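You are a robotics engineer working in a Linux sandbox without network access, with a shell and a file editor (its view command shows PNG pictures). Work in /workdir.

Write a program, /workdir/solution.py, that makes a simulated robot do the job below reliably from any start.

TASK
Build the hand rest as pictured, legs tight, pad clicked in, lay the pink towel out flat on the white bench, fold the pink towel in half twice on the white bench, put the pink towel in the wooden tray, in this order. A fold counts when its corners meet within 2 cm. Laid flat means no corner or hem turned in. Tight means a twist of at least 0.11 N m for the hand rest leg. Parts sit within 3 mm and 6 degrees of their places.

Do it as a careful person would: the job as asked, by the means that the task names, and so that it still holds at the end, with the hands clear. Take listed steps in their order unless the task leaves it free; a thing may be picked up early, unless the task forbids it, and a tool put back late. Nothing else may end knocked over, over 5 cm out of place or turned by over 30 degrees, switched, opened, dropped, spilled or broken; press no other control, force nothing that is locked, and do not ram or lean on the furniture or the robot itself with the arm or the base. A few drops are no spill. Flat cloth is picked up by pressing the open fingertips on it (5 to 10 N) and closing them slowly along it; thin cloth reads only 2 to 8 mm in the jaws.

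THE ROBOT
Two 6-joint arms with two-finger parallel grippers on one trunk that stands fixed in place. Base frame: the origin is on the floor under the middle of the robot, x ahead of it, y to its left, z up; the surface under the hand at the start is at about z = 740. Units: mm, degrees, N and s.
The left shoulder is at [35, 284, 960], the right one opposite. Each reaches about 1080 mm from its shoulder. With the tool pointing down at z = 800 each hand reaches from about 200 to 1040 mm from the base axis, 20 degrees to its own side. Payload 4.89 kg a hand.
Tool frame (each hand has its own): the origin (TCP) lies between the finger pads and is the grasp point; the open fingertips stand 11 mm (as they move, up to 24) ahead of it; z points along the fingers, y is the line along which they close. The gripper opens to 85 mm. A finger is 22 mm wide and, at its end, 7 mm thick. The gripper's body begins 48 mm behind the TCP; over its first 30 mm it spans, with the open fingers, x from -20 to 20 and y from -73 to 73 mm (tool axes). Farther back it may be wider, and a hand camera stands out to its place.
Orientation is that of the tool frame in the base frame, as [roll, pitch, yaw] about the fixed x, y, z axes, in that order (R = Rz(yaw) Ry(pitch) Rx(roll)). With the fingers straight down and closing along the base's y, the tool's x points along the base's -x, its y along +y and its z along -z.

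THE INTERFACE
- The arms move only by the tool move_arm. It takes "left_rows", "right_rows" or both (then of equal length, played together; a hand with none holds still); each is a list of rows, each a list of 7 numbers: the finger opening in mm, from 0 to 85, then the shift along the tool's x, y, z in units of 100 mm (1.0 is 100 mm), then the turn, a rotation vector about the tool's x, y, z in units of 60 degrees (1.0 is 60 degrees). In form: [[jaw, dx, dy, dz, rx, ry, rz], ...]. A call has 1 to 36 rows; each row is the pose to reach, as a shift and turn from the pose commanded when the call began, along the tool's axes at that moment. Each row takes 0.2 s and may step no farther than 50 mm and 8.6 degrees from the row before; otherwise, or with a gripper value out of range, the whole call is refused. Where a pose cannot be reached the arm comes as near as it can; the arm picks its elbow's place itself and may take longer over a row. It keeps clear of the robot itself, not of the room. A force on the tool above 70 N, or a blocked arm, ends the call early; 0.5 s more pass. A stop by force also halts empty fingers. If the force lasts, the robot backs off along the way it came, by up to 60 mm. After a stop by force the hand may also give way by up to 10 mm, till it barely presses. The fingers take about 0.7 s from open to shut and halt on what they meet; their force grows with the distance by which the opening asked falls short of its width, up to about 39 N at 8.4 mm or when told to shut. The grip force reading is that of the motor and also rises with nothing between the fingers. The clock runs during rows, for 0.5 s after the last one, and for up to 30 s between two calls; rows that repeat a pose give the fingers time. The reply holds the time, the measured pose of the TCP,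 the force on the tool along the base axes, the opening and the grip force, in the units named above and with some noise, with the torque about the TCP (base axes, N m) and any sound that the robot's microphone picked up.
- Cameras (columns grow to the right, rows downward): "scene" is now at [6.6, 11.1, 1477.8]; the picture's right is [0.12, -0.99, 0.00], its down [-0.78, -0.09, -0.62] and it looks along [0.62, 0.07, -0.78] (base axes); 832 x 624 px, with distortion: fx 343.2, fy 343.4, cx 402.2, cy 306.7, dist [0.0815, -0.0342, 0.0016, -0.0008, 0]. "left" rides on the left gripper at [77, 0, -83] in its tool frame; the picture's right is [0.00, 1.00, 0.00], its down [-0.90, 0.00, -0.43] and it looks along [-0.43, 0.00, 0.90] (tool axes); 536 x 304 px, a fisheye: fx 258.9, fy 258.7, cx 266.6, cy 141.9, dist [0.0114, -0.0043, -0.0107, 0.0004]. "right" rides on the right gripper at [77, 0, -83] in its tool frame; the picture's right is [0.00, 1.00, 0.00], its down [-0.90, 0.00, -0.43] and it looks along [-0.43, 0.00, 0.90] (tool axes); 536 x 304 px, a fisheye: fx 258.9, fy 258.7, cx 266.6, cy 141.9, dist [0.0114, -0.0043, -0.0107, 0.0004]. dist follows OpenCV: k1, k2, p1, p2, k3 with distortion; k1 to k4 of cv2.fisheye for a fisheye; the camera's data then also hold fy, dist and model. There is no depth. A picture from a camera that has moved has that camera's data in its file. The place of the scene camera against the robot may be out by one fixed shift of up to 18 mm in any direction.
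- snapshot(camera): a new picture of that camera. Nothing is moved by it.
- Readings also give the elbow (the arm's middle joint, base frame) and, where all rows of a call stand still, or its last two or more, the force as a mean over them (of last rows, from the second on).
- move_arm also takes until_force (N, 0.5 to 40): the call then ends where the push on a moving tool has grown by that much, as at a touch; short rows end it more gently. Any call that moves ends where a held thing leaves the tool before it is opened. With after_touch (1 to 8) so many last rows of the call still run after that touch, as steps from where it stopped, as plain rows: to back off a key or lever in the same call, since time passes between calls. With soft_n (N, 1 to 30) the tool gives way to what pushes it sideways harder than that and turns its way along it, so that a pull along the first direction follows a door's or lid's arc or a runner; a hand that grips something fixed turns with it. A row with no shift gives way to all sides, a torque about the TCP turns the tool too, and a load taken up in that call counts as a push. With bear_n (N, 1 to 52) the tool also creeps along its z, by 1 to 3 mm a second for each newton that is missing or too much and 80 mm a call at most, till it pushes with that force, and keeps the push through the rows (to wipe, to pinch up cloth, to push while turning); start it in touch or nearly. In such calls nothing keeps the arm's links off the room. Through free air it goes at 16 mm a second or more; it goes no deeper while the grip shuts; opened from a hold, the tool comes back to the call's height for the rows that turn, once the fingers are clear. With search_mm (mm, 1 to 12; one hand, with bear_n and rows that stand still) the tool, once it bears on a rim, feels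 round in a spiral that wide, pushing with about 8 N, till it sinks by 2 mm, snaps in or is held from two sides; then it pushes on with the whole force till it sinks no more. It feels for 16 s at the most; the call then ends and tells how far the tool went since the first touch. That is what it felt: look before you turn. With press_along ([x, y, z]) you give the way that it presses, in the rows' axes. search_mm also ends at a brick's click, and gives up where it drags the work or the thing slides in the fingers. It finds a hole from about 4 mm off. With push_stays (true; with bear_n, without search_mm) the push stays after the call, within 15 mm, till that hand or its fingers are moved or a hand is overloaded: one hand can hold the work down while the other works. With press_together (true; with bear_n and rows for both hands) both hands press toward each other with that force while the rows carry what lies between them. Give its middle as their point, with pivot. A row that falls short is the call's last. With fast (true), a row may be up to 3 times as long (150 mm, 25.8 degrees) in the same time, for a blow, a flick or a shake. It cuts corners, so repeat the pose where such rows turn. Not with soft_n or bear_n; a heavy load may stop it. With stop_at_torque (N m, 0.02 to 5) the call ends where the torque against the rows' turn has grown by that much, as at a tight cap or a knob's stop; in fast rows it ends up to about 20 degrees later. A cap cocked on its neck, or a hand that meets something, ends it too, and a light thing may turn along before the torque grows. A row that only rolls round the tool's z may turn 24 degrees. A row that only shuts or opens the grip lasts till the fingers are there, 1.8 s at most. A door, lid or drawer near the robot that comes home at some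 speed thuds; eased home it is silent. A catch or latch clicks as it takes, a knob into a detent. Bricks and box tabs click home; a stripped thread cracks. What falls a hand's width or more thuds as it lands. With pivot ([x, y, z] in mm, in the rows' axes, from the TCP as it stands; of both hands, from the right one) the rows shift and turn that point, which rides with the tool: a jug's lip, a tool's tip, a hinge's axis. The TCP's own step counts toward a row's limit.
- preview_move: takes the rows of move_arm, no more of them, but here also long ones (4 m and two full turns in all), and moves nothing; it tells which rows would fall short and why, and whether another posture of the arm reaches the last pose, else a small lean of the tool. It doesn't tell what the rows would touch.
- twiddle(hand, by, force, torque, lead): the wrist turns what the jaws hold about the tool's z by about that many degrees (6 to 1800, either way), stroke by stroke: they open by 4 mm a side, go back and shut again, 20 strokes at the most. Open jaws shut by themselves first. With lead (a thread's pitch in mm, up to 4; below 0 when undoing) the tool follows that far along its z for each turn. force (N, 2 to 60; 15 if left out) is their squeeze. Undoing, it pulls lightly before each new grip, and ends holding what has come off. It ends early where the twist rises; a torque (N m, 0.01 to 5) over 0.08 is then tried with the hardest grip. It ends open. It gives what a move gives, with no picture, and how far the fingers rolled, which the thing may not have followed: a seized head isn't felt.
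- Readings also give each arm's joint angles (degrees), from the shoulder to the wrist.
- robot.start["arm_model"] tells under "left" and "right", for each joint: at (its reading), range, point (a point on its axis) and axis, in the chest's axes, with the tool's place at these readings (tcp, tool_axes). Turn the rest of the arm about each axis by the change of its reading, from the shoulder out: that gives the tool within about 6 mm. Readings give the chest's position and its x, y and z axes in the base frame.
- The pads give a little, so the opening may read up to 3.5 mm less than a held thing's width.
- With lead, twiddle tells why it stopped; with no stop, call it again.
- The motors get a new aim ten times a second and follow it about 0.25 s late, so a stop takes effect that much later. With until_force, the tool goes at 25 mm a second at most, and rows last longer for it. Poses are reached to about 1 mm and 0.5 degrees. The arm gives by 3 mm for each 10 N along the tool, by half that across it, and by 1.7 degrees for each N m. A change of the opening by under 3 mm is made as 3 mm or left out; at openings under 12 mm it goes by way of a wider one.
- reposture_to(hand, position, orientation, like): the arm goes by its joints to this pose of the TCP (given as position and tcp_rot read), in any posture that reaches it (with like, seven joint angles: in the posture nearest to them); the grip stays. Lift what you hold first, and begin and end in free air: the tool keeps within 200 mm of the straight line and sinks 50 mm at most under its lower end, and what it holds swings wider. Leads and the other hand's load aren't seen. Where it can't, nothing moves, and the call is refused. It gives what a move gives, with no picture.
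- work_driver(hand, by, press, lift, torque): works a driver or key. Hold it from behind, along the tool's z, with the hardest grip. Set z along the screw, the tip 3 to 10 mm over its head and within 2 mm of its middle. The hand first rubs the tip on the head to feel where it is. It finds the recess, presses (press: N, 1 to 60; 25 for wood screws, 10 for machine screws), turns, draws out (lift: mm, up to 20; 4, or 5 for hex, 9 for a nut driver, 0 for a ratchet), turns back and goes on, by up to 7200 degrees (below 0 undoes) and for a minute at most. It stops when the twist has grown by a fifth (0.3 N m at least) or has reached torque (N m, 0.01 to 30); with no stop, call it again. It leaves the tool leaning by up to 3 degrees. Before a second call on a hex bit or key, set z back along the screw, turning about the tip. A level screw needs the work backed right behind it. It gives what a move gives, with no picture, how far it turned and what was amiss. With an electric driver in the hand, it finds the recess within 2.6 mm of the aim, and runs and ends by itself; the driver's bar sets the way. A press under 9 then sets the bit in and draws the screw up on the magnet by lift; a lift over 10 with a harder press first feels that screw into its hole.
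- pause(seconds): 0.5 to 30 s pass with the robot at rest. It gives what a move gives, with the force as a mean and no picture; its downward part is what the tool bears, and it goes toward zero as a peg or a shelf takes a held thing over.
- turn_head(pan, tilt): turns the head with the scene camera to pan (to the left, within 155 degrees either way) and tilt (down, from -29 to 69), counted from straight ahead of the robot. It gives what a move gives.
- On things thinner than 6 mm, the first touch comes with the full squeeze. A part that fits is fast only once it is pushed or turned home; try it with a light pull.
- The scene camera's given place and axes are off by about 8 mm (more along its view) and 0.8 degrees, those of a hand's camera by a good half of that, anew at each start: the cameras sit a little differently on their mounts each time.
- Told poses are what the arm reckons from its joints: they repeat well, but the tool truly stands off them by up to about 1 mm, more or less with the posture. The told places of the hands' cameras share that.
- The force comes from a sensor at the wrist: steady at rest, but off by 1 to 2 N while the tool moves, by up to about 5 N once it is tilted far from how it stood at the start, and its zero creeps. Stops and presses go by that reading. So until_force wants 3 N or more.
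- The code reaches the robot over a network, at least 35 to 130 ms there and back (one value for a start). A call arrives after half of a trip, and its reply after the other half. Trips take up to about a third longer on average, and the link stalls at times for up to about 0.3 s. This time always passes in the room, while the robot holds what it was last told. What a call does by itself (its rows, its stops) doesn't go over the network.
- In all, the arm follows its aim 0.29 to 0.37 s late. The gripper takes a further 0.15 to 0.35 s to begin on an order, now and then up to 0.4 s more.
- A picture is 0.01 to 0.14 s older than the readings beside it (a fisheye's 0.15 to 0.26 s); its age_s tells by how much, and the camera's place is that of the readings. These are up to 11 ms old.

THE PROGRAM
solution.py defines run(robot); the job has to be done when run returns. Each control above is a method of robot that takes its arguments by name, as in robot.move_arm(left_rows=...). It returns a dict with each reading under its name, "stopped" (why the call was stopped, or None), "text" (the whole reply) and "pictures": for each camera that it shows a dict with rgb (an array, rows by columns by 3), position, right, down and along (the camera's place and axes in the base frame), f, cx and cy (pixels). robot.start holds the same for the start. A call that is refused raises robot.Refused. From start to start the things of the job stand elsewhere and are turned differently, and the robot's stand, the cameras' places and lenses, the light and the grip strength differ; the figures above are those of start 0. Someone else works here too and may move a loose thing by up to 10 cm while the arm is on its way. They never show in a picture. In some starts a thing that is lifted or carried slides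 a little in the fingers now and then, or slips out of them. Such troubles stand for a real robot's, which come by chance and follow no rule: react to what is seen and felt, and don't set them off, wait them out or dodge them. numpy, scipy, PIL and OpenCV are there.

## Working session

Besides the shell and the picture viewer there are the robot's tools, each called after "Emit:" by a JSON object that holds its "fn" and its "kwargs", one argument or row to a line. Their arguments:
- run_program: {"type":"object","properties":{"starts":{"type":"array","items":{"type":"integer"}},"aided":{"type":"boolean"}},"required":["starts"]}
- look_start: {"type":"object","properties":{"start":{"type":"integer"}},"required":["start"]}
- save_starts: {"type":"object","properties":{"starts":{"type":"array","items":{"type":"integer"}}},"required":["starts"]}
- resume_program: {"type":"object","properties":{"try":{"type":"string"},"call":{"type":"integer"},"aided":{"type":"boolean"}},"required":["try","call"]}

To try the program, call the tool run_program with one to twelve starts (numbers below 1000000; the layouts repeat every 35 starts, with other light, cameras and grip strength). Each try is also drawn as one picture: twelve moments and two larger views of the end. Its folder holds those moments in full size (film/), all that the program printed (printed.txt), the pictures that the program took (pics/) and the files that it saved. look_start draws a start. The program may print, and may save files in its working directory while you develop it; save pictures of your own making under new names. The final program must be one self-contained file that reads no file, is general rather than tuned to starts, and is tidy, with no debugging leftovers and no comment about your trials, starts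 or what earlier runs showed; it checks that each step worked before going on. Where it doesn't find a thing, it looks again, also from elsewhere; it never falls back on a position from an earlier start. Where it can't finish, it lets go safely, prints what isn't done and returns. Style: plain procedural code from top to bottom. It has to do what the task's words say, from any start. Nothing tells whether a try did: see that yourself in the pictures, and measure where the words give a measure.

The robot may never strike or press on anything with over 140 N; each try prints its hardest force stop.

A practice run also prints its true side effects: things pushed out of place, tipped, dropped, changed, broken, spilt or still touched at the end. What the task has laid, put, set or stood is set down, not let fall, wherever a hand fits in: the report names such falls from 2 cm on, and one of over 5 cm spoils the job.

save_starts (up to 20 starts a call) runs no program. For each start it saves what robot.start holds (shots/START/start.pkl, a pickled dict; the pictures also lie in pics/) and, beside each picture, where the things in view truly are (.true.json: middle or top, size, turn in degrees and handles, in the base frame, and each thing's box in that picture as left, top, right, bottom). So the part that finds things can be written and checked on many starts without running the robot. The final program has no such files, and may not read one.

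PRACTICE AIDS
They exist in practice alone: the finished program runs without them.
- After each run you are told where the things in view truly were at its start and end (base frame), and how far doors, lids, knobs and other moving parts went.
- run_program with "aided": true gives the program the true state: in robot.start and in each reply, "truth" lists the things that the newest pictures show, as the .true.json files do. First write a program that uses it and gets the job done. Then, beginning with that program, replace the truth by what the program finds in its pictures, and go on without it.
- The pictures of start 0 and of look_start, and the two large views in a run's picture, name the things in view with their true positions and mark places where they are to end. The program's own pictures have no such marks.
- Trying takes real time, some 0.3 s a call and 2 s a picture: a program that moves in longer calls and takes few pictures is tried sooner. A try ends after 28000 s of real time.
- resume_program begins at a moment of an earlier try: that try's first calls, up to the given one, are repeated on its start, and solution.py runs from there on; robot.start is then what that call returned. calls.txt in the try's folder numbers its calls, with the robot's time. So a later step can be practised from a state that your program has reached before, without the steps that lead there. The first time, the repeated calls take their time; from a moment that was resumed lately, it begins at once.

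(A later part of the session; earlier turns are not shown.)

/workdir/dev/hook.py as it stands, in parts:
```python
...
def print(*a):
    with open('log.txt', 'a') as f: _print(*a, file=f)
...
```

```bash
cd /workdir && for n in 015 017; do echo == $n; f=$(ls -d runs/${n}_start* | head -1); sed -n '/^def lay_doubled/,/^def put_in_tray/p' $f/solution.py; done; for n in 014 015 016 017; do echo == $n; bash dev/R $n | grep -v "f=0\|variant" | cut -c1-150 | head -40; done
```

```text
== 015
def lay_doubled(ends, lean, length, drag=30):
    """Lays down cloth that hangs from its crease, which is drawn to the hands' right till it comes to the ends.

    The loose edges touch down first and stay behind. Tells whether the hands still held it at the end.
    """
    stages = [(length + drag, length + 45), (length + drag, length + 25), (length + drag - 60, length - 25),
              (50, 75), (0, 15)]
    paths = {hand: [tips_at(pose(end[:2] + back * way(end[3] + 90), end[2] + up, end[3], 0, lean))
                    for back, up in stages] for hand, end in ends.items()}
    move({hand: [np.r_[aim(hand)[:2], path[0][2], aim(hand)[3:]], path[0]] for hand, path in paths.items()},
         step=20, hold=2)
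    move({hand: path[1:] for hand, path in paths.items()}, step=15)
    held = len(holding_cloth(ends)) == len(ends)
    release(ends)
    return held


def fold_lengthwise(rim):
    """Lifts the flat towel by both ends of its middle line and lays it down doubled."""
    place, _, _ = rectangle(rim)
    corners = sorted((corner['point'] for corner in corners_of(rim)), key=lambda point: point @ way(place[2]))
    near, far = np.mean(corners[:2], 0), np.mean(corners[2:], 0)
    yaw = bearing(far - near)
    aside = TRIM['first'] * way(yaw + 90)
    near_hand, far_hand = HANDS if lane()[1] < 60 else HANDS[::-1]
    grips = {near_hand: near + 20 * way(yaw) + aside, far_hand: far - 20 * way(yaw) + aside}
    hands = pinch({hand: tips_at(pose(grip, 747, yaw), 40) for hand, grip in grips.items()}, rim)
    if len(hands) == 2:
        span = distance(*grips.values())
        lay_doubled({near_hand: pose(lane(20, -25), BENCH_Z), far_hand: pose(lane(20 + span, -25), BENCH_Z)},
                    TRIM['lean1'], TOWEL[1] / 2)
    elif hands:
        put_back(hands)
    part_hands()


def put_back(hands):
    move({hand: [shifted(aim(hand), [0, 0, -32])] for hand in hands}, step=15)
    release(hands)


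def part_hands():
    travel({hand: pose(lane(120, 150 if hand == 'left' else -420), 1060) for hand in HANDS}, 85)


def fold_across(rim):
    """Lifts the doubled towel by its middle and lays it down doubled again."""
    place, _, _ = rectangle(rim)
    grip = place[:2] + TRIM['second'] * way(place[2]) + TRIM['across'] * way(place[2] + 90)
    if pinch({'left': tips_at(pose(grip, 752, place[2] + 90), 50)}, rim, 50):
        lay_doubled({'left': pose(lane(235, 10), BENCH_Z, 90)}, TRIM['lean2'], TOWEL[0] / 2 - 3)


def put_in_tray(rim):
== 017
def lay_doubled(ends, lean, hang, lead):
    """Lays down cloth that hangs from its crease, which is drawn to the hands' right till it comes to the ends.

    The loose edges touch down first and are dragged straight. Tells whether the hands still held it at the end.
    """
    stages = [(hang + lead, hang + 60), (hang + lead, hang + lead / 4), (hang - 30, hang - 28), (50, 75), (0, 15)]
    paths = {hand: [tips_at(pose(end[:2] + back * way(end[3] + 90), end[2] + up, end[3], end[4], lean))
                    for back, up in stages] for hand, end in ends.items()}
    carry({hand: [np.r_[aim(hand)[:2], path[0][2], aim(hand)[3:]], *path] for hand, path in paths.items()}, 18)
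    held = len(holding_cloth(ends)) == len(ends)
    release(ends)
    return held


def fold_lengthwise(rim):
    """Lifts the flat towel by both ends of its middle line and lays it down doubled."""
    place, _, _ = rectangle(rim)
    corners = sorted((corner['point'] for corner in corners_of(rim)), key=lambda point: point @ way(place[2]))
    near, far = np.mean(corners[:2], 0), np.mean(corners[2:], 0)
    yaw = bearing(far - near)
    aside = TRIM['first'] * way(yaw + 90)
    near_hand, far_hand = HANDS if lane()[1] < 60 else HANDS[::-1]
    grips = {near_hand: near + 20 * way(yaw) + aside, far_hand: far - 20 * way(yaw) + aside}
    hands = pinch({hand: tips_at(pose(grip, 747, yaw), 40) for hand, grip in grips.items()}, rim)
    if len(hands) == 2:
        span = distance(*grips.values())
        lay_doubled({near_hand: pose(lane(20, -25), BENCH_Z), far_hand: pose(lane(20 + span, -25), BENCH_Z)},
                    30, 125, 55)
    elif hands:
        put_back(hands)
    part_hands()


def put_back(hands):
    move({hand: [shifted(aim(hand), [0, 0, -32])] for hand in hands}, step=15)
    release(hands)


def part_hands():
    travel({hand: pose(lane(120, 150 if hand == 'left' else -420), 1060) for hand in HANDS}, 85)


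def fold_across(rim):
    """Lifts the doubled towel by its middle and lays it down doubled again."""
    place, size, _ = rectangle(rim)
    yaw = place[2] + 90
    middle = place[:2] + TRIM['second'] * way(place[2])
    if TRIM['across'] == 'two':
        spots = {'left': (size[1] / 2 - 22, -15), 'right': (size[1] / 2 - 122, 19)}
    else:
        spots = {'left': (TRIM['across'], 0)}
    hands = pinch({hand: tips_at(pose(middle + aside * way(yaw), 752, yaw, pitch), 50)
                   for hand, (aside, pitch) in spots.items()}, rim, 50)
    if hands:
        lay_doubled({hand: pose(lane(235, 20 + spots[hand][0]), BENCH_Z, 90, spots[hand][1]) for hand in hands},
                    TRIM['lean2'], 172, 100)
    step_aside(['right'])


def by_spine(rim, to, z, lead):
    place, size, _ = rectangle(rim)
    grip = place[:2] + (size[0] / 2 - TRIM['spine']) * way(place[2]) + TRIM['across3'] * way(place[2] + 90)
    if pinch({'left': tips_at(pose(grip, 754, place[2] + 90, 0, 20), 55)}, rim, 55):
        lay_doubled({'left': pose(to[:2] + 82 * way(to[2]) + TRIM['across3'] * way(to[2] + 90), z, to[2] + 90)}, 20, 172, lead)


def put_in_tray(rim):
== 014
## 103 spans: 
## 74 spans: 
    raise RuntimeError(the pad is not in sight)
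RuntimeError: the pad is not in sight
## 76 spans: 
    raise RuntimeError(trouble)
RuntimeError: a leg does not go on its stud
## 80 spans: 
      #114 t425 {} r [556.3,-388.7,873.7] F[0.8,0.0,1.5] w20.0 stopped in row 5 (right hand): the held thing left the tool; the commanded pose is now 
## 81 spans: 
## 87 spans: 
## 89 spans: 
## 96 spans: 
== 015
## 105 spans: 200 420 345 
flat [[387, -76, 747], [761, -52, 750], [743, 220, 745], [370, 202, 746]]
fold1 [[368, 142, 743], [743, 144, 743], [746, 157, 745], [369, 157, 749]]
fold2 [[439, 119, 750], [444, 119, 746], [461, 141, 743], [441, 130, 760]]
      #148 t319 {} l [535.3,538.4,956.9] F[0.2,0.2,1.0] w85.1 stopped in row 8 (left hand): the arm was blocked; the commanded pose is now the measure
tray [[438, 477, 758], [439, 478, 753], [452, 500, 749], [441, 480, 768]]
## 107 spans: 200 306 345 345 345 345 
    raise RuntimeError(the towel does not lie flat)
RuntimeError: the towel does not lie flat
## 109 spans: 200 247 237 345 
flat [[681, -41, 743], [307, -15, 745], [324, 263, 743], [700, 229, 746]]
fold1 [[692, 196, 745], [314, 193, 743], [312, 204, 746], [689, 207, 749]]
fold2 [[692, 196, 745], [314, 193, 743], [312, 204, 746], [689, 207, 749]]
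tray [[604, 525, 759], [373, 327, 743], [361, 328, 747], [612, 525, 777]]
## 111 spans: 200 200 200 203 420 345 
    raise RuntimeError(the towel does not lie flat)
RuntimeError: the towel does not lie flat
## 112 spans: 250 345 
flat [[803, -128, 744], [427, -118, 752], [429, 158, 743], [807, 149, 746]]
fold1 [[797, 97, 744], [418, 97, 743], [417, 108, 748], [795, 106, 751]]
fold2 [[496, 70, 744], [491, 69, 750], [496, 89, 755], [540, 54, 743]]
      #129 t268 {} l [597.9,468.3,952.8] F[-0.4,0.6,-0.2] w85.2 stopped in row 8 (left hand): the arm was blocked (forearm on something outside); the 
tray [[504, 435, 749], [493, 436, 757], [504, 464, 765], [541, 426, 749]]
## 116 spans: 200 
      #51 t102 {} l [418.8,336.2,964.6] F[0.0,0.2,-0.9] w4.6 r [419.4,-126.4,965.5] F[-0.8,-0.3,-0.4] w0.0 stopped in row 9 (right hand): the held thi
    raise RuntimeError(trouble)
RuntimeError: the towel is not in sight
## 123 spans: 202 200 420 273 345 345 
    raise RuntimeError(the towel does not lie flat)
RuntimeError: the towel does not lie flat
## 124 spans: 200 209 420 
    raise RuntimeError(the towel does not lie flat)
RuntimeError: the towel does not lie flat
## 128 spans: 200 241 
    raise RuntimeError(the towel does not lie flat)
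RuntimeError: the towel does not lie flat
## 138 spans: 
    raise RuntimeError(trouble)
RuntimeError: the right camera cannot make out the work board
== 016
## 1 spans: 389 173 
attempts 2
flat 1.0 749.0
fold1 top-bottom [-4.0,32.0,9.0] [-2.0,-26.0,9.0] 0.48
fold2 spread 44 [[14,-21,0],[-1,3,0],[-15,12,4],[1,6,11]] 0.29 769.0
tray spread 27 [[8,-14,0],[-9,2,0],[-11,4,8],[13,9,12]] 0.28 778.0
## 105 spans: 
## 107 spans: 
## 109 spans: 
## 111 spans: 
    raise RuntimeError(trouble)
RuntimeError: the left camera cannot make out the work board
## 112 spans: 
## 116 spans: 
## 123 spans: 
## 124 spans: 
## 128 spans: 
## 138 spans: 264 355 343 
attempts 3
flat 1.0 750.0
fold1 top-bottom [3.0,-23.0,6.0] [0.0,-28.0,7.0] 0.53
fold2 spread 37 [[10,-13,0],[-22,8,0],[4,9,0],[8,-5,16]] 0.28 780.0
tray spread 36 [[3,-16,0],[-20,6,0],[1,6,0],[16,3,14]] 0.28 784.0
## 15 spans: 451 352 
attempts 2
flat 1.0 750.0
fold1 top-bottom [2.0,-23.0,2.0] [3.0,-18.0,1.0] 0.51
fold2 spread 30 [[-8,0,0],[16,8,0],[-12,1,5],[4,-10,18]] 0.27 772.0
tray spread 27 [[-10,-2,0],[6,-2,0],[-11,5,7],[15,-1,18]] 0.27 778.0
== 017
## 10 spans: 451 342 238 346 
attempts 4
flat 1.0 749.0
fold1 top-bottom [-1.0,6.0,6.0] [-2.0,6.0,5.0] 0.51
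fold2 spread 25 [[-5,-8,0],[2,14,0],[14,-6,0],[-10,0,5]] 0.26 776.0
carry28 spread 28 [[-2,-12,0],[10,-1,0],[0,16,2],[-8,-2,8]] 0.25 777.0
carry45 spread 25 [[-7,-11,0],[12,1,1],[4,12,4],[-9,-1,10]] 0.24 783.0
tray35 spread 43 [[-10,-14,0],[4,-7,0],[-8,-1,15],[14,21,23]] 0.24 787.0
## 105 spans: 306 349 
attempts 2
flat 1.0 748.0
fold1 top-bottom [5.0,1.0,10.0] [1.0,0.0,6.0] 0.5
fold2 spread 29 [[-9,7,0],[-4,-14,0],[16,-6,0],[-3,12,14]] 0.28 766.0
carry45 spread 26 [[-9,8,0],[12,-4,0],[-7,-14,2],[4,10,16]] 0.26 775.0
carry25 spread 23 [[10,5,0],[-6,-11,4],[-9,5,9],[6,1,22]] 0.26 775.0
tray8 spread 26 [[3,15,0],[-6,-10,6],[-6,-2,13],[9,-4,23]] 0.27 783.0
## 107 spans: 451 234 245 
attempts 3
flat 1.0 752.0
fold1 top-bottom [1.0,5.0,7.0] [0.0,1.0,16.0] 0.51
fold2 spread 23 [[13,8,0],[-3,-2,7],[-7,-4,13],[-3,-3,19]] 0.27 769.0
carry28 spread 20 [[11,9,0],[-6,-2,8],[-7,0,14],[1,-7,19]] 0.26 778.0
carry45 spread 19 [[9,8,0],[-6,-3,8],[-8,-1,14],[6,-3,19]] 0.26 779.0
tray35 spread 18 [[1,6,0],[-4,-1,8],[-7,-1,14],[10,-4,19]] 0.25 787.0
## 109 spans: 173 325 212 
    raise RuntimeError(trouble)
RuntimeError: the towel offers no hold
## 111 spans: 432 246 
attempts 2
flat 1.0 748.0
fold1 top-bottom [2.0,8.0,5.0] [0.0,-1.0,6.0] 0.5
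fold2 spread 30 [[11,-11,0],[-4,-5,2],[1,17,12],[-7,0,14]] 0.28 768.0
carry28 spread 26 [[12,-2,0],[-6,-3,3],[8,10,11],[-14,-6,14]] 0.27 772.0
carry45 spread 25 [[10,-6,0],[-8,-6,3],[8,12,12],[-10,-1,15]] 0.25 780.0
tray35 spread 28 [[-4,-4,0],[-6,-4,6],[-6,-5,18],[16,13,20]] 0.23 786.0
## 112 spans: 308 219 344 217 451 243 
attempts 6
flat 1.0 750.0
fold1 top-bottom [2.0,6.0,8.0] [1.0,1.0,11.0] 0.52
fold2 spread 19 [[10,1,0],[-4,-5,6],[-8,0,11],[2,5,20]] 0.26 774.0grep: /workdir/runs/016_start105/log.txt: No such file or directory
grep: /workdir/runs/016_start105/log.txt: No such file or directory
grep: /workdir/runs/016_start107/log.txt: No such file or directory
grep: /workdir/runs/016_start107/log.txt: No such file or directory
grep: /workdir/runs/016_start109/log.txt: No such file or directory
grep: /workdir/runs/016_start109/log.txt: No such file or directory
grep: /workdir/runs/016_start112/log.txt: No such file or directory
grep: /workdir/runs/016_start112/log.txt: No such file or directory
grep: /workdir/runs/016_start116/log.txt: No such file or directory
grep: /workdir/runs/016_start116/log.txt: No such file or directory
grep: /workdir/runs/016_start123/log.txt: No such file or directory
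grep: /workdir/runs/016_start123/log.txt: No such file or directory
grep: /workdir/runs/016_start124/log.txt: No such file or directory
grep: /workdir/runs/016_start124/log.txt: No such file or directory
grep: /workdir/runs/016_start128/log.txt: No such file or directory
grep: /workdir/runs/016_start128/log.txt: No such file or directory
```

```bash
cd /workdir && for i in 1 2 3 4 5 6 7 8; do echo "--- x$i"; head -c 900 dev/x$i.py; done; cat dev/ylib.py dev/carries.py dev/Y dev/N
```

```text
--- x1
def towel_unmoved(*a): return True
def tc():
    t = _json.loads(open('towel.jsonl').readlines()[-1])[1]; return np.array(t['own_corners']), t
def report(tag, a=0):
    C, t = tc(); D = np.linalg.norm(C[:, None, :2] - C[:, :2], axis=2); R = np.array([[*way(a), 0], [*way(a+90), 0], [0, 0, 1]])
    print('RESULT', tag, 'spread %.0f' % D.max(), _json.dumps(((C - np.r_[C[:, :2].mean(0), C[:, 2].min()]) @ R.T)[state['order']].round().astype(int).tolist()).replace(' ', ''), 'at', _s(C[:, :2].mean(0)), 'diag %.0f' % bearing(C[:, :2].mean(0) - t['centre'][:2]), t['lies_open'], t['top_z'])
def setup(robot):
    begin(_Robot(robot))
    for c in (*HANDS, 'scene'): state['cast'][c] = np.ones(3)
    T = state['robot'].snapshot(camera='scene')['truth']
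    state['board'] = np.r_[[t for t in T if t['name'] == 'purple work board'][0]['centre'][:2], 0]
    state['rest'] = np.r_[state['board'][:2] + [45,--- x2
def towel_unmoved(*a): return True
def tc():
    t = _json.loads(open('towel.jsonl').readlines()[-1])[1]; return np.array(t['own_corners']), t
def report(tag, a=0):
    C, t = tc(); D = np.linalg.norm(C[:, None, :2] - C[:, :2], axis=2); R = np.array([[*way(a), 0], [*way(a+90), 0], [0, 0, 1]])
    print('RESULT', tag, 'spread %.0f' % D.max(), _json.dumps(((C - np.r_[C[:, :2].mean(0), C[:, 2].min()]) @ R.T)[state['order']].round().astype(int).tolist()).replace(' ', ''), 'at', _s(C[:, :2].mean(0)), 'diag %.0f' % bearing(C[:, :2].mean(0) - t['centre'][:2]), t['lies_open'], t['top_z'])
def setup(robot):
    begin(_Robot(robot))
    for c in (*HANDS, 'scene'): state['cast'][c] = np.ones(3)
    T = state['robot'].snapshot(camera='scene')['truth']
    state['board'] = np.r_[[t for t in T if t['name'] == 'purple work board'][0]['centre'][:2], 0]
    state['rest'] = np.r_[state['board'][:2] + [45,--- x3
def towel_unmoved(*a): return True
def tc():
    t = _json.loads(open('towel.jsonl').readlines()[-1])[1]; return np.array(t['own_corners']), t
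def report(tag, a=0):
    C, t = tc(); D = np.linalg.norm(C[:, None, :2] - C[:, :2], axis=2); R = np.array([[*way(a), 0], [*way(a+90), 0], [0, 0, 1]])
    print('RESULT', tag, 'spread %.0f' % D.max(), _json.dumps(((C - np.r_[C[:, :2].mean(0), C[:, 2].min()]) @ R.T)[state['order']].round().astype(int).tolist()).replace(' ', ''), 'at', _s(C[:, :2].mean(0)), 'diag %.0f' % bearing(C[:, :2].mean(0) - t['centre'][:2]), t['lies_open'], t['top_z'])
def setup(robot):
    begin(_Robot(robot))
    for c in (*HANDS, 'scene'): state['cast'][c] = np.ones(3)
    T = state['robot'].snapshot(camera='scene')['truth']
    state['board'] = np.r_[[t for t in T if t['name'] == 'purple work board'][0]['centre'][:2], 0]
    state['rest'] = np.r_[state['board'][:2] + [45,--- x4
def towel_unmoved(*a): return True
def tc():
    t = _json.loads(open('towel.jsonl').readlines()[-1])[1]; return np.array(t['own_corners']), t
def report(tag, a=0):
    C, t = tc(); D = np.linalg.norm(C[:, None, :2] - C[:, :2], axis=2); R = np.array([[*way(a), 0], [*way(a+90), 0], [0, 0, 1]])
    print('RESULT', tag, 'spread %.0f' % D.max(), _json.dumps(((C - np.r_[C[:, :2].mean(0), C[:, 2].min()]) @ R.T)[state['order']].round().astype(int).tolist()).replace(' ', ''), 'at', _s(C[:, :2].mean(0)), 'diag %.0f' % bearing(C[:, :2].mean(0) - t['centre'][:2]), t['lies_open'], t['top_z'])
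def setup(robot):
    begin(_Robot(robot))
    for c in (*HANDS, 'scene'): state['cast'][c] = np.ones(3)
    T = state['robot'].snapshot(camera='scene')['truth']
    state['board'] = np.r_[[t for t in T if t['name'] == 'purple work board'][0]['centre'][:2], 0]
    state['rest'] = np.r_[state['board'][:2] + [45,--- x5
def towel_unmoved(*a): return True
def tc():
    t = _json.loads(open('towel.jsonl').readlines()[-1])[1]; return np.array(t['own_corners']), t
def report(tag, a=0):
    C, t = tc(); D = np.linalg.norm(C[:, None, :2] - C[:, :2], axis=2); R = np.array([[*way(a), 0], [*way(a+90), 0], [0, 0, 1]])
    print('RESULT', tag, 'spread %.0f' % D.max(), _json.dumps(((C - np.r_[C[:, :2].mean(0), C[:, 2].min()]) @ R.T)[state['order']].round().astype(int).tolist()).replace(' ', ''), 'at', _s(C[:, :2].mean(0)), 'diag %.0f' % bearing(C[:, :2].mean(0) - t['centre'][:2]), t['lies_open'], t['top_z'])
def setup(robot):
    begin(_Robot(robot))
    for c in (*HANDS, 'scene'): state['cast'][c] = np.ones(3)
    T = state['robot'].snapshot(camera='scene')['truth']
    state['board'] = np.r_[[t for t in T if t['name'] == 'purple work board'][0]['centre'][:2], 0]
    state['rest'] = np.r_[state['board'][:2] + [45,--- x6
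def towel_unmoved(*a): return True
def tc():
    t = _json.loads(open('towel.jsonl').readlines()[-1])[1]; return np.array(t['own_corners']), t
def report(tag, a=0):
    C, t = tc(); D = np.linalg.norm(C[:, None, :2] - C[:, :2], axis=2); R = np.array([[*way(a), 0], [*way(a+90), 0], [0, 0, 1]])
    print('RESULT', tag, 'spread %.0f' % D.max(), _json.dumps(((C - np.r_[C[:, :2].mean(0), C[:, 2].min()]) @ R.T)[state['order']].round().astype(int).tolist()).replace(' ', ''), 'at', _s(C[:, :2].mean(0)), 'diag %.0f' % bearing(C[:, :2].mean(0) - t['centre'][:2]), t['lies_open'], t['top_z'])
def setup(robot):
    begin(_Robot(robot))
    for c in (*HANDS, 'scene'): state['cast'][c] = np.ones(3)
    T = state['robot'].snapshot(camera='scene')['truth']
    state['board'] = np.r_[[t for t in T if t['name'] == 'purple work board'][0]['centre'][:2], 0]
    state['rest'] = np.r_[state['board'][:2] + [45,--- x7
def run(robot):
    begin(_Robot(robot)); state['cast']['right'] = np.ones(3)
    park(*HANDS); leg = np.array([232., -243])
    look('right', leg, 230, 90, 20)
    for back in (0, 20, 45):
        for z in (800, 855, 905):
            print('RESULT', back, z, [(yaw, int(can_reach.__wrapped__({'right': pose(leg - back * way(yaw), z, yaw)}))) for yaw in (-100, -60, 0, 60, 90, 130, 170)])
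    for p in (pose(leg, 800, 90), pose(leg - [0, 45], 795, 90), pose(leg - [45, 0], 795, 0)):
        print('RESULT', robot.preview_move(right_rows=[row(aim('right'), q, 40) for q in np.linspace(aim('right'), p, 5)[1:]])['text'][:500].replace('\n', ' '))
--- x8
def run(robot):
    begin(_Robot(robot))
    for c in (*HANDS, 'scene'): state['cast'][c] = np.ones(3)
    cr = can_reach.__wrapped__
    print(_s(aim('right')), _s(aim('left')))
    for leg in ((232, -243), (215, -284), (215, -200), (250, -330), (270,-284), (290,-284)):
        leg = np.array(leg, float)
        for yaw in (0, 90, -90):
            print(leg, 'right yaw', yaw, [p for p in (-30, -15, 0, 15, 30) if cr({'right': pose(leg, 795, yaw, p)})], 'hover', [p for p in (-30, -15, 0, 15, 30) if cr({'right': pose(leg - 45 * way(yaw), 850, yaw, p)})])
        print(leg, 'left', [y for y in (0, -45, -90) if cr({'left': pose(leg, 795, y)})])
def towel_unmoved(*a): return True
_t0 = _time.time()
def tc():
    t = _json.loads(open('towel.jsonl').readlines()[-1])[1]; return np.array(t['own_corners']), t
def setup(robot):
    begin(_Robot(robot))
    for c in (*HANDS, 'scene'): state['cast'][c] = np.ones(3)
    T = state['robot'].snapshot(camera='scene')['truth']
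    state['board'] = np.r_[[t for t in T if t['name'] == 'purple work board'][0]['centre'][:2], 0]
    state['rest'] = np.r_[state['board'][:2] + [45, 92], 0]
    state['tray'] = np.r_[lane(180, 400), 0]
    state['rim'] = find_towel(lane(120, 40))
    k = _T['wooden tray'][-1]; state['tray'] = np.r_[k[:2], wrap(k[4] + 90, 180)]
    state['layout'] = min(STARTS, key=lambda s: np.linalg.norm(k[:2] - STARTS[s]))
    state['order'] = ORDER.get(state['layout'])
    print('RESULT layout', state['layout'], _time.strftime('%H:%M:%S'))
def rep(tag, a=None):
    C, t = tc(); K = C[state['order']]; a = state['a'] if a is None else a; R = np.array([[*way(a), 0], [*way(a+90), 0], [0, 0, 1]])
    return 'RESULT %-14s spread %.0f ' % (tag, np.linalg.norm(K[:, None, :2] - K[:, :2], axis=2).max()) + _json.dumps(((K - K[0]) @ R.T)[1:].round().astype(int).tolist()).replace(' ', '')
def survey_towel(tag, near=None):
    if near is not None: state['rim'] = find_towel(near)
    place, size, short = rectangle.__wrapped__(state['rim']); state['a'] = place[2]
    print(rep(tag), f'{size[0]:.0f}x{size[1]:.0f} s{short:.0f} top{tc()[1]["top_z"]:.0f} at', _s(np.round(place - (0 if near is None else np.r_[near[:2], 0]))).replace('.0', ''), _time.strftime('%H:%M'))
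    return state['rim']
def peek(tag, hand='left'):
    photo(hand); C, t = tc(); a = state['a']; R = np.array([[*way(a), 0], [*way(a+90), 0], [0, 0, 1]]); p = measured(hand); tip = p[:3] + 24 * tool_axes(p)[:, 2]
    print('RESULT    %-10s w%.1f from tip' % (tag, reading(hand, 'width')), _json.dumps(((C[state['order']] - tip) @ R.T).round().astype(int).tolist()).replace(' ', ''))
ORDER = {18: [2, 1, 0, 3], 11: [2, 1, 0, 3], 0: [1, 2, 3, 0], 3: [1, 2, 3, 0], 2: [3, 0, 1, 2], 34: [1, 2, 3, 0], 8: [3, 0, 1, 2], 6: [0, 3, 2, 1], 4: [0, 3, 2, 1], 26: [2, 1, 0, 3], 1: [0, 3, 2, 1]}
def frame(rim):
    place, size, _ = rectangle.__wrapped__(rim); a = place[2]
    return lambda x, y, z, yaw=0, pitch=0, roll=0, w=0, at=place: tips_at(pose(at[:2] + x * way(at[2]) + y * way(at[2] + 90), z, at[2] + yaw, pitch, roll), w), size / 2
def by_hem(rim, aside=42, inset=34, w=70, lift=True):
    P, (L, W) = frame(rim); x, y = inset - L, W - aside; to = np.r_[lane(120, 40), 0]
    pinch({'left': P(x, y, 750, -90, -12, 8, w)}, rim, w); peek('pinched')
    if lift:
        carry({'left': [P(x + 40, y, 850, -90, -12, 8), P(x + 110, y, 975, -90, -12, 8), P(94, y, 960, -90, -12, at=to)]}, 18); peek('hanging')
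        carry({'left': [P(xx, y, z - 6, -90, -12, r, at=to) for xx, z, r in ((94, 891, 0), (35, 861, 0), (-12, 811, 15), (-38, 770, 15))]}, 18); peek('laid')
    else: carry({'left': [P(x, y, 764, -90, -12, 15)]}, 18)
    release(['left'], w)
def by_crease(rim, y=15, inset=14, w=44, roll=-15, lean=-30):
    P, (L, W) = frame(rim); x = L - inset; to = np.r_[lane(120, 40), 0]
    pinch({'left': P(x, y, 750, -90, -12, roll, w)}, rim, w); peek('pinched')
    carry({'left': [P(x - 40, y, 850, -90, -12, roll), P(x - 130, y, 975, -90, -12, roll), P(-115, y, 960, -90, -12, lean, at=to)]}, 18); peek('hanging')
    carry({'left': [P(xx, y, z, -90, -12, lean, at=to) for xx, z in ((-115, 925), (-30, 885), (40, 830), (90, 760))]}, 18); peek('laid')
    release(['left'], 44)
def by_side(rim, x=-10, inset=34, w=70, up=65):
    P, (L, W) = frame(rim); y = W - inset
    pinch({'left': P(x, y, 750, 0, 0, -8, w)}, rim, w); peek('pinched')
    carry({'left': [P(x, y + 10, 740 + up, 0, 0, -8), P(x, y + 50, 740 + up, 0, 0, -15), P(x, y + 85, 764, 0, 0, -15)]}, 18); peek('laid')
    release(['left'], w)
def gather(grip, w, toward, step=5):
    travel({'left': shifted(grip, [0, 0, 35])}, w, hold=2)
    move({'left': [grip]}, step=5, until_force=5); p = aim('left')
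    play({'left': [(shifted(p, (w - max(o, 14)) / 2 * toward), o) for o in [w] * 3 + list(range(w - step, 14, -step)) + [0]]}, bear_n=6)
    move({'left': [shifted(aim('left'), [0, 0, 30])]}, step=15)
def by_edge(rim, x=0, inset=17, w=60, roll=12, hang=False, lean=12):
    P, (L, W) = frame(rim); y = inset - W; a = rectangle.__wrapped__(rim)[0][2]
    gather(P(x, y, 748, 0, 0, roll, w), w, way(a + 90)); peek('pinched'); y += (w - 14) / 2
    if not hang:
        carry({'left': [P(x, y, 795, 0, 0, roll), P(x, y - 50, 795, 0, 0, roll), P(x, y - 75, 764, 0, 0, roll)]}, 18); peek('laid')
    else:
        to = state['tray']
        carry({'left': [P(x, y + 25, 830, 0, 0, roll), P(x, y + 80, 930, 0, 0, roll), P(x, 70, 930, 0, 0, lean, at=to)]}, 18); peek('hanging')
        carry({'left': [P(x, yy, z, 0, 0, lean, at=to) for yy, z in ((70, 858), (20, 825), (-15, 795), (-40, 770))]}, 18); peek('laid')
    release(['left'], w)
def by_long_hems(rim, x=-5, inset=18, w=60, roll=-12, z=812):
    P, (L, W) = frame(rim); y = W - inset; a = rectangle.__wrapped__(rim)[0][2]; to = state['tray']
    gather(P(x, y, 748, 0, 0, roll, w), w, way(a - 90)); peek('pinched'); y -= (w - 14) / 2
    carry({'left': [P(x, y, z, 0, 0, roll), P(x, -105, z, 0, 0, roll, at=to)]}, 18); peek('at rim')
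    carry({'left': [P(x, -20, z, 0, 0, roll, at=to)]}, 18); peek('over')
    carry({'left': [P(x, 10, 800, 0, 0, roll, at=to), P(x, 32, 770, 0, 0, roll, at=to)]}, 18); peek('laid')
    release(['left'], w)
#!/bin/bash
cd /workdir; (cat dev/which.py dev/ylib.py; cat) > dev/$1.py; bash dev/build.sh $1
#!/bin/bash
cd /workdir; date; r=runs/$(ls runs | tail -1); echo "# $r"; grep -h "RESULT\|Error" $r/log.txt | cut -c8-140; ls $r/pics/*left.png | sed 's/.*pics.//; s/_left.png//' | tr '\n' ' '
```

```bash
cd /workdir && for n in 030 031 032 033 034; do echo == $n; grep -h "RESULT" runs/${n}_*/log.txt | cut -c8-130; done; for i in 1 2 3; do sed -n '/^def run/,$p' dev/y$i.py; done; nproc
```

```text
== 030
layout 2 19:09:11
before         spread 17 [[-2,9,5],[1,4,19],[13,0,25]] 194x142 s8 top777 at [471,181,7] 19:09
   pinched    w9.0 from tip [[-160,49,-44],[-162,58,-39],[-158,55,-24],[-142,53,-18]]
   hanging    w8.6 from tip [[1,60,-188],[-3,76,-178],[-25,69,-156],[-28,76,-125]]
   laid       w8.6 from tip [[-161,71,-17],[-167,86,-16],[-158,78,3],[-134,82,8]]
crease         spread 33 [[-8,14,1],[2,7,19],[25,14,25]] 204x141 s11 top771 at [18,3,0] 19:12
   pinched    w7.4 from tip [[-162,46,-43],[-169,61,-42],[-159,54,-24],[-134,61,-18]]
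   hanging    w7.4 from tip [[0,55,-190],[7,74,-182],[-20,60,-164],[-23,73,-128]]
   laid       w7.4 from tip [[-166,51,-17],[-177,69,-17],[-170,52,2],[-141,66,7]]
crease         spread 36 [[-12,17,0],[-4,1,18],[24,16,24]] 206x142 s15 top776 at [17,5,-3] 19:15
== 031
layout 34 19:46:07
before         spread 16 [[2,6,7],[-8,2,14],[8,1,19]] 196x142 s8 top771 at [425,94,9] 19:46
   pinched    w17.6 from tip [[-9,27,-15],[-17,32,-9],[-23,27,-8],[-19,28,22]]
hem in place   spread 14 [[0,13,7],[-8,12,14],[4,8,31]] 192x142 s16 top783 at [-44,-2,13] 19:47
   pinched    w16.4 from tip [[-7,23,-4],[-16,35,5],[-21,31,7],[-12,33,44]]
   hanging    w16.4 from tip [[-3,24,-3],[-9,36,7],[-14,32,10],[0,32,49]]
   laid       w16.4 from tip [[-2,22,-4],[-8,37,2],[-13,34,4],[-9,35,45]]
hem            spread 23 [[0,5,6],[8,10,11],[22,9,17]] 192x147 s8 top771 at [-5,6,8] 19:51
== 032
layout 34 19:59:49
before         spread 16 [[2,6,7],[-8,2,14],[8,1,19]] 195x142 s8 top771 at [424,93,9] 19:59
   pinched    w11.5 from tip [[-101,79,-32],[-99,84,-25],[-108,81,-18],[-92,79,-13]]
   laid       w11.5 from tip [[-102,85,-19],[-101,91,-12],[-109,86,-5],[-92,86,0]]
edge drag      spread 16 [[1,5,7],[-7,1,14],[9,0,19]] 196x142 s12 top771 at [9,-9,11] 20:01
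   pinched    w11.5 from tip [[-103,84,-32],[-102,89,-25],[-110,85,-19],[-93,86,-13]]
   hanging    w11.5 from tip [[-71,-2,-123],[-71,4,-119],[-86,8,-109],[-79,24,-95]]
   laid       w11.2 from tip [[-75,104,-15],[-81,109,-12],[-91,104,-1],[-76,103,15]]
edge hang      spread 16 [[-7,7,2],[-16,1,12],[-2,3,29]] 178x131 s17 top788 at [-18,-18,5] 20:04
reach (400, -295) 1110 1110 1110 1110
reach (400, -245) 1110 1110 1110 1110
reach (450, -145) 1110 1110 0100 1110
reach (500, -145) 1110 1110 1110 1110
reach (550, -145) 1110 1110 1110 1010
reach (600, -195) 1110 1110 1110 1110
reach (600, -345) 1110 1110 1110 1110
reach (550, -345) 1110 1110 1110 1110
== 033
layout 34 20:08:39
before         spread 16 [[2,6,7],[-8,2,14],[8,1,19]] 195x142 s7 top771 at [425,94,9] 20:08
   pinched    w9.2 from tip [[-83,38,-20],[-83,42,-13],[-99,28,11],[-82,24,22]]
   at rim     w9.2 from tip [[-72,48,-30],[-67,52,-24],[-84,50,-6],[-78,28,20]]
   over       w9.2 from tip [[-59,46,-47],[-53,51,-37],[-69,54,-25],[-77,30,16]]
   laid       w9.2 from tip [[-59,-3,-21],[-72,24,-21],[-97,30,4],[-79,25,22]]
long hems      spread 54 [[-12,28,0],[-40,36,19],[-22,39,25]] 178x136 s14 top783 at [-21,-12,12] 20:11
reach (400, -295) 11 11 11 11 11 10
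reach (400, -245) 11 11 00 11 11 10
reach (450, -245) 11 11 00 11 11 10
reach (450, -195) 11 00 00 11 10 10
reach (450, -145) 10 00 00 10 10 10
reach (500, -195) 11 10 10 10 10 10
reach (500, -145) 10 10 10 10 10 10
reach (550, -145) 10 10 10 10 10 10
reach (600, -345) 11 10 10 10 10 10
reach (600, -195) 10 10 10 10 10 10
== 034
(400, -295) | near l ok ok ok | near r ok ok ok | fold2 ok ok ok ok
(400, -245) | near l ok ok ok | near r ok ok ok | fold2 ok ok ok ok
(450, -245) | near l ok ok ok | near r ok ok ok | fold2 ok ok ok ok
(450, -195) | near l ok ok l4:body+r4:joint_3_at_its | near r ok ok ok | fold2 ok ok ok ok
(450, -145) | near l ok r4:joint_3_at_its l4:body+r4:joint_3_at_its | near r ok ok ok | fold2 ok ok ok ok
(500, -245) | near l ok ok r4:joint_3_at_its | near r ok ok ok | fold2 ok ok ok ok
(500, -195) | near l ok ok r4:joint_3_at_its | near r ok ok ok | fold2 ok ok ok ok
(500, -145) | near l ok r4:joint_3_at_its r4:joint_3_at_its | near r ok ok ok | fold2 ok ok ok ok
(550, -245) | near l ok ok r4:joint_3_at_its | near r ok ok ok | fold2 ok ok ok ok
(550, -145) | near l r4:joint_3_at_its r4:joint_3_at_its r4:joint_3_at_its | near r ok ok ok | fold2 ok ok ok ok
(600, -345) | near l ok ok r4:joint_3_at_its | near r ok ok ok | fold2 ok ok ok ok
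(600, -195) | near l r4:joint_3_at_its r4:joint_3_at_its r4:joint_3_at_its | near r ok ok ok | fold2 ok ok ok ok
def run(robot):
    setup(robot); rim = survey_towel('before')
    todo = {34: [('hem in place', lambda r: by_hem(r, lift=False)), ('hem', by_hem)], 2: [('crease', by_crease)] * 2, 11: [('side', by_side), ('crease', by_crease)]}[state['layout']]
    for name, f in todo:
        f(rim); rim = survey_towel(name, lane(120, 40 + 60 * (name == 'side')))
def run(robot):
    setup(robot); rim = survey_towel('before')
    by_edge(rim); rim = survey_towel('edge drag', lane(110, -30))
    by_edge(rim, hang=True); rim = survey_towel('edge hang', state['tray'][:2])
    step_aside(HANDS)
    for b in ((400,-295),(400,-245),(450,-145),(500,-145),(550,-145),(600,-195),(600,-345),(550,-345)):
        state['board'] = np.r_[b, 0]; state['rest'] = state['board'] + [45, 92, 0]; res = []
        for x, z, lean in ((381, 760, 0), (320, 850, 0), (80, 780, 15), (105, 830, 15)):
            P = {'right': tips_at(pose(lane(x, -40), z, 0, lean)), 'left': tips_at(pose(lane(x, 62), z, 90, -19, -lean))}
            res.append(''.join(str(int(can_reach.__wrapped__(q))) for q in ({'left': P['left']}, {'right': P['right']}, P)) + str(int(has_room(P))))
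        print('RESULT reach', b, *res)
def run(robot):
    setup(robot); rim = survey_towel('before')
    by_long_hems(rim); rim = survey_towel('long hems', state['tray'][:2])
    step_aside(HANDS)
    for b in sorted({(400,-295),(400,-245),(450,-145),(450,-195),(450,-245),(500,-145),(500,-195),(550,-145),(600,-195),(600,-345)}):
        state['board'] = np.r_[b, 0]; state['rest'] = state['board'] + [45, 92, 0]; res = []
        for near in HANDS:
            for lean in (15, 30, 42):
                P = {h: tips_at(pose(lane(20 if h == near else 361, 75), 790, 0, 0, -lean)) for h in HANDS}
                res.append(''.join(str(int(can_reach.__wrapped__({h: P[h]}))) for h in HANDS))
        print('RESULT reach', b, *res)
2
```

```bash
cd /workdir && cat dev/mont.py; for s in 151 174 177 193 144 166; do grep -n "snap left\|TRAY spread\|ROSS spread" runs/029_start$s/log.txt | grep -B3 "TRAY spread" | cut -c1-40 | tr '\n' ' '; echo; ls runs/029_start$s/pics/*left.png | tail -12 | sed 's/.*pics.//' | tr '\n' ' '; echo; done
```

```text
#!/usr/bin/env python3
# mont.py out cols scale [-r] files...
import sys, cv2, numpy as np, os
out, cols, sc = sys.argv[1], int(sys.argv[2]), float(sys.argv[3])
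fs = sys.argv[4:]
rot = False
if fs[0] == '-r': rot = True; fs = fs[1:]
ims = []
for f in fs:
    im = cv2.imread(f)
    if rot: im = cv2.rotate(im, cv2.ROTATE_180)
    im = cv2.resize(im, None, fx=sc, fy=sc, interpolation=cv2.INTER_CUBIC if sc > 1 else cv2.INTER_AREA)
    parts = f.split('/')
    lab = (parts[1][:3] + ' ' if parts[0] == 'runs' else '') + os.path.basename(f)[:-4]
    cv2.putText(im, lab, (4, 14), 0, 0.5, (0, 0, 0), 3); cv2.putText(im, lab, (4, 14), 0, 0.5, (0, 255, 255), 1)
    ims.append(im)
H = max(i.shape[0] for i in ims); W = max(i.shape[1] for i in ims)
rows = (len(ims) + cols - 1)//cols
M = np.zeros((rows*H, cols*W, 3), np.uint8)
for k, i in enumerate(ims):
    M[k//cols*H:k//cols*H+i.shape[0], k % cols*W:k % cols*W+i.shape[1]] = i
cv2.imwrite(out, M)
347:      #292 snap left 348:      #294 snap left 349:      #296 snap left 352:RESULT f=2 184x136 s12 open0.25 top7 
303_left.png 305_left.png 307_left.png 309_left.png 311_left.png 319_left.png 328_left.png 330_left.png 332_left.png 334_left.png 340_left.png 345_left.png 
355:      #302 snap left 356:      #304 snap left 357:      #306 snap left 360:RESULT f=2 193x131 s13 open0.26 top7 
313_left.png 315_left.png 317_left.png 319_left.png 322_left.png 329_left.png 338_left.png 340_left.png 342_left.png 344_left.png 350_left.png 355_left.png 
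311:      #264 snap left 312:      #266 snap left 313:      #268 snap left 316:RESULT f=2 184x136 s19 open0.25 top7 
273_left.png 275_left.png 277_left.png 279_left.png 281_left.png 289_left.png 298_left.png 300_left.png 302_left.png 304_left.png 310_left.png 315_left.png 
369:      #321 snap left 370:      #323 snap left 371:      #325 snap left 374:RESULT f=2 181x138 s15 open0.25 top8 
333_left.png 335_left.png 337_left.png 339_left.png 341_left.png 348_left.png 358_left.png 360_left.png 362_left.png 364_left.png 369_left.png 374_left.png 
561:      #469 snap left 562:      #471 snap left 563:      #473 snap left 566:RESULT f=2 183x141 s17 open0.25 top7 
487_left.png 489_left.png 491_left.png 494_left.png 501_left.png 503_left.png 512_left.png 514_left.png 516_left.png 518_left.png 523_left.png 529_left.png 
357:      #306 snap left 358:      #308 snap left 359:      #310 snap left 362:RESULT f=2 191x138 s14 open0.26 top7 
318_left.png 320_left.png 322_left.png 324_left.png 326_left.png 334_left.png 343_left.png 345_left.png 347_left.png 349_left.png 355_left.png 360_left.png 
```

```bash
cd /workdir && python3 - <<'E'
import cv2, numpy as np
fs = ['029_start151/pics/292','029_start151/pics/294','029_start177/pics/266','029_start193/pics/323','029_start144/pics/471','029_start166/pics/308']
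import glob
fs += [sorted(glob.glob('runs/035_start220/pics/*left.png'))[-2][5:-9], sorted(glob.glob('runs/035_start212/pics/*left.png'))[-2][5:-9], '029_start174/pics/280']
ims=[]
for f in fs:
    im=cv2.imread(f'runs/{f}_left.png')
    if im is None: print(f); continue
    r=im.astype(float); m=(r[...,2]>1.2*r[...,1])&(r[...,0]>r[...,1]*1.03)&(r[...,0]<r[...,2]*.95)&(r[...,2]>80)
    y,x=np.nonzero(m); cx,cy=int(np.median(x)),int(np.median(y))
    im=cv2.copyMakeBorder(im,100,100,100,100,0)[cy+25:cy+175,cx:cx+200]
    ims.append(cv2.resize(im,None,fx=2.2,fy=2.2,interpolation=cv2.INTER_CUBIC))
while len(ims)%3: ims.append(ims[0]*0)
cv2.imwrite('w/m.png',np.vstack([np.hstack(ims[i:i+3]) for i in range(0,len(ims),3)]))
E
```

```text
029_start151/pics/292
029_start151/pics/294
029_start177/pics/266
029_start193/pics/323
029_start144/pics/471
029_start166/pics/308
029_start174/pics/280[ WARN:0@0.015] global loadsave.cpp:275 findDecoder imread_('runs/029_start151/pics/292_left.png'): can't open/read file: check file path/integrity
[ WARN:0@0.015] global loadsave.cpp:275 findDecoder imread_('runs/029_start151/pics/294_left.png'): can't open/read file: check file path/integrity
[ WARN:0@0.015] global loadsave.cpp:275 findDecoder imread_('runs/029_start177/pics/266_left.png'): can't open/read file: check file path/integrity
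[ WARN:0@0.015] global loadsave.cpp:275 findDecoder imread_('runs/029_start193/pics/323_left.png'): can't open/read file: check file path/integrity
[ WARN:0@0.015] global loadsave.cpp:275 findDecoder imread_('runs/029_start144/pics/471_left.png'): can't open/read file: check file path/integrity
[ WARN:0@0.015] global loadsave.cpp:275 findDecoder imread_('runs/029_start166/pics/308_left.png'): can't open/read file: check file path/integrity
[ WARN:0@0.043] global loadsave.cpp:275 findDecoder imread_('runs/029_start174/pics/280_left.png'): can't open/read file: check file path/integrity
```

View /workdir/w/m.png

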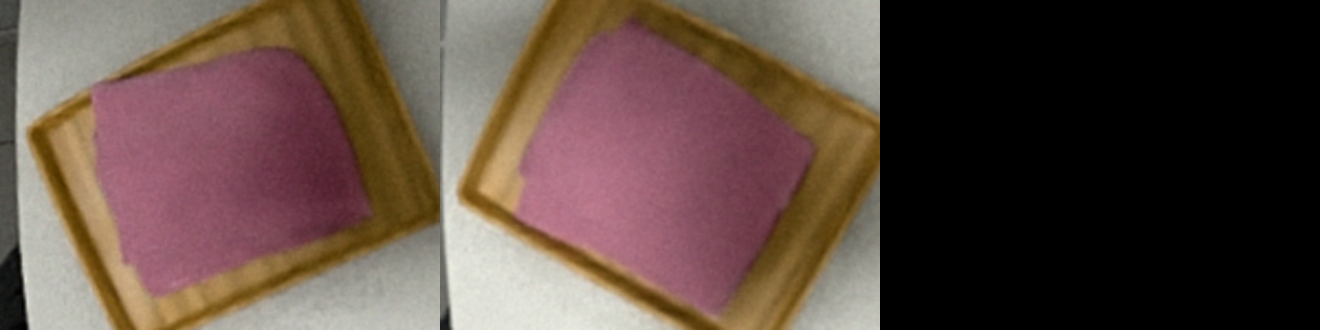

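```bash
cd /workdir && cat > dev/crop.py <<'E'
import cv2, numpy as np, sys
ims=[]
for f in sys.argv[1:]:
    im=cv2.imread(f)
    if im is None: print(f); continue
    r=im.astype(float); m=(r[...,2]>1.2*r[...,1])&(r[...,0]>r[...,1]*1.03)&(r[...,0]<r[...,2]*.95)&(r[...,2]>80)
    y,x=np.nonzero(m); cx,cy=(int(np.median(x)),int(np.median(y))) if len(x) else (268,100)
    im=cv2.copyMakeBorder(im,100,100,100,100,0)[cy+25:cy+175,cx:cx+200]
    ims.append(cv2.resize(im,None,fx=2.2,fy=2.2,interpolation=cv2.INTER_CUBIC))
while len(ims)%3: ims.append(ims[0]*0)
cv2.imwrite('w/m.png',np.vstack([np.hstack(ims[i:i+3]) for i in range(0,len(ims),3)]))
E
python3 dev/crop.py runs/029_start{151/pics/309,174/pics/317,177/pics/279,193/pics/339,144/pics/489,166/pics/324}_left.png
```

```text
(no output)
```

View /workdir/w/m.png

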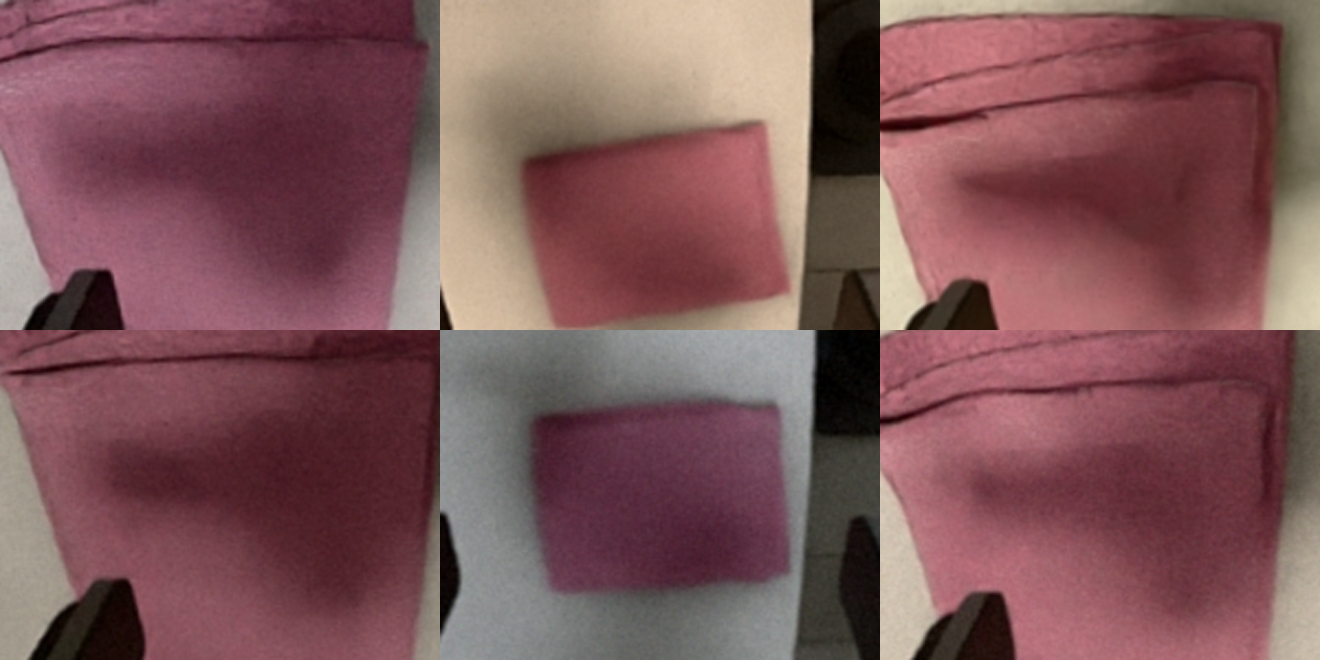

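```bash
cd /workdir && ls runs | tail -2 && python3 dev/crop.py runs/029_start{151/pics/330,174/pics/340,177/pics/300,193/pics/360,144/pics/514,166/pics/345}_left.png
```

```text
035_start237
035_start240
```

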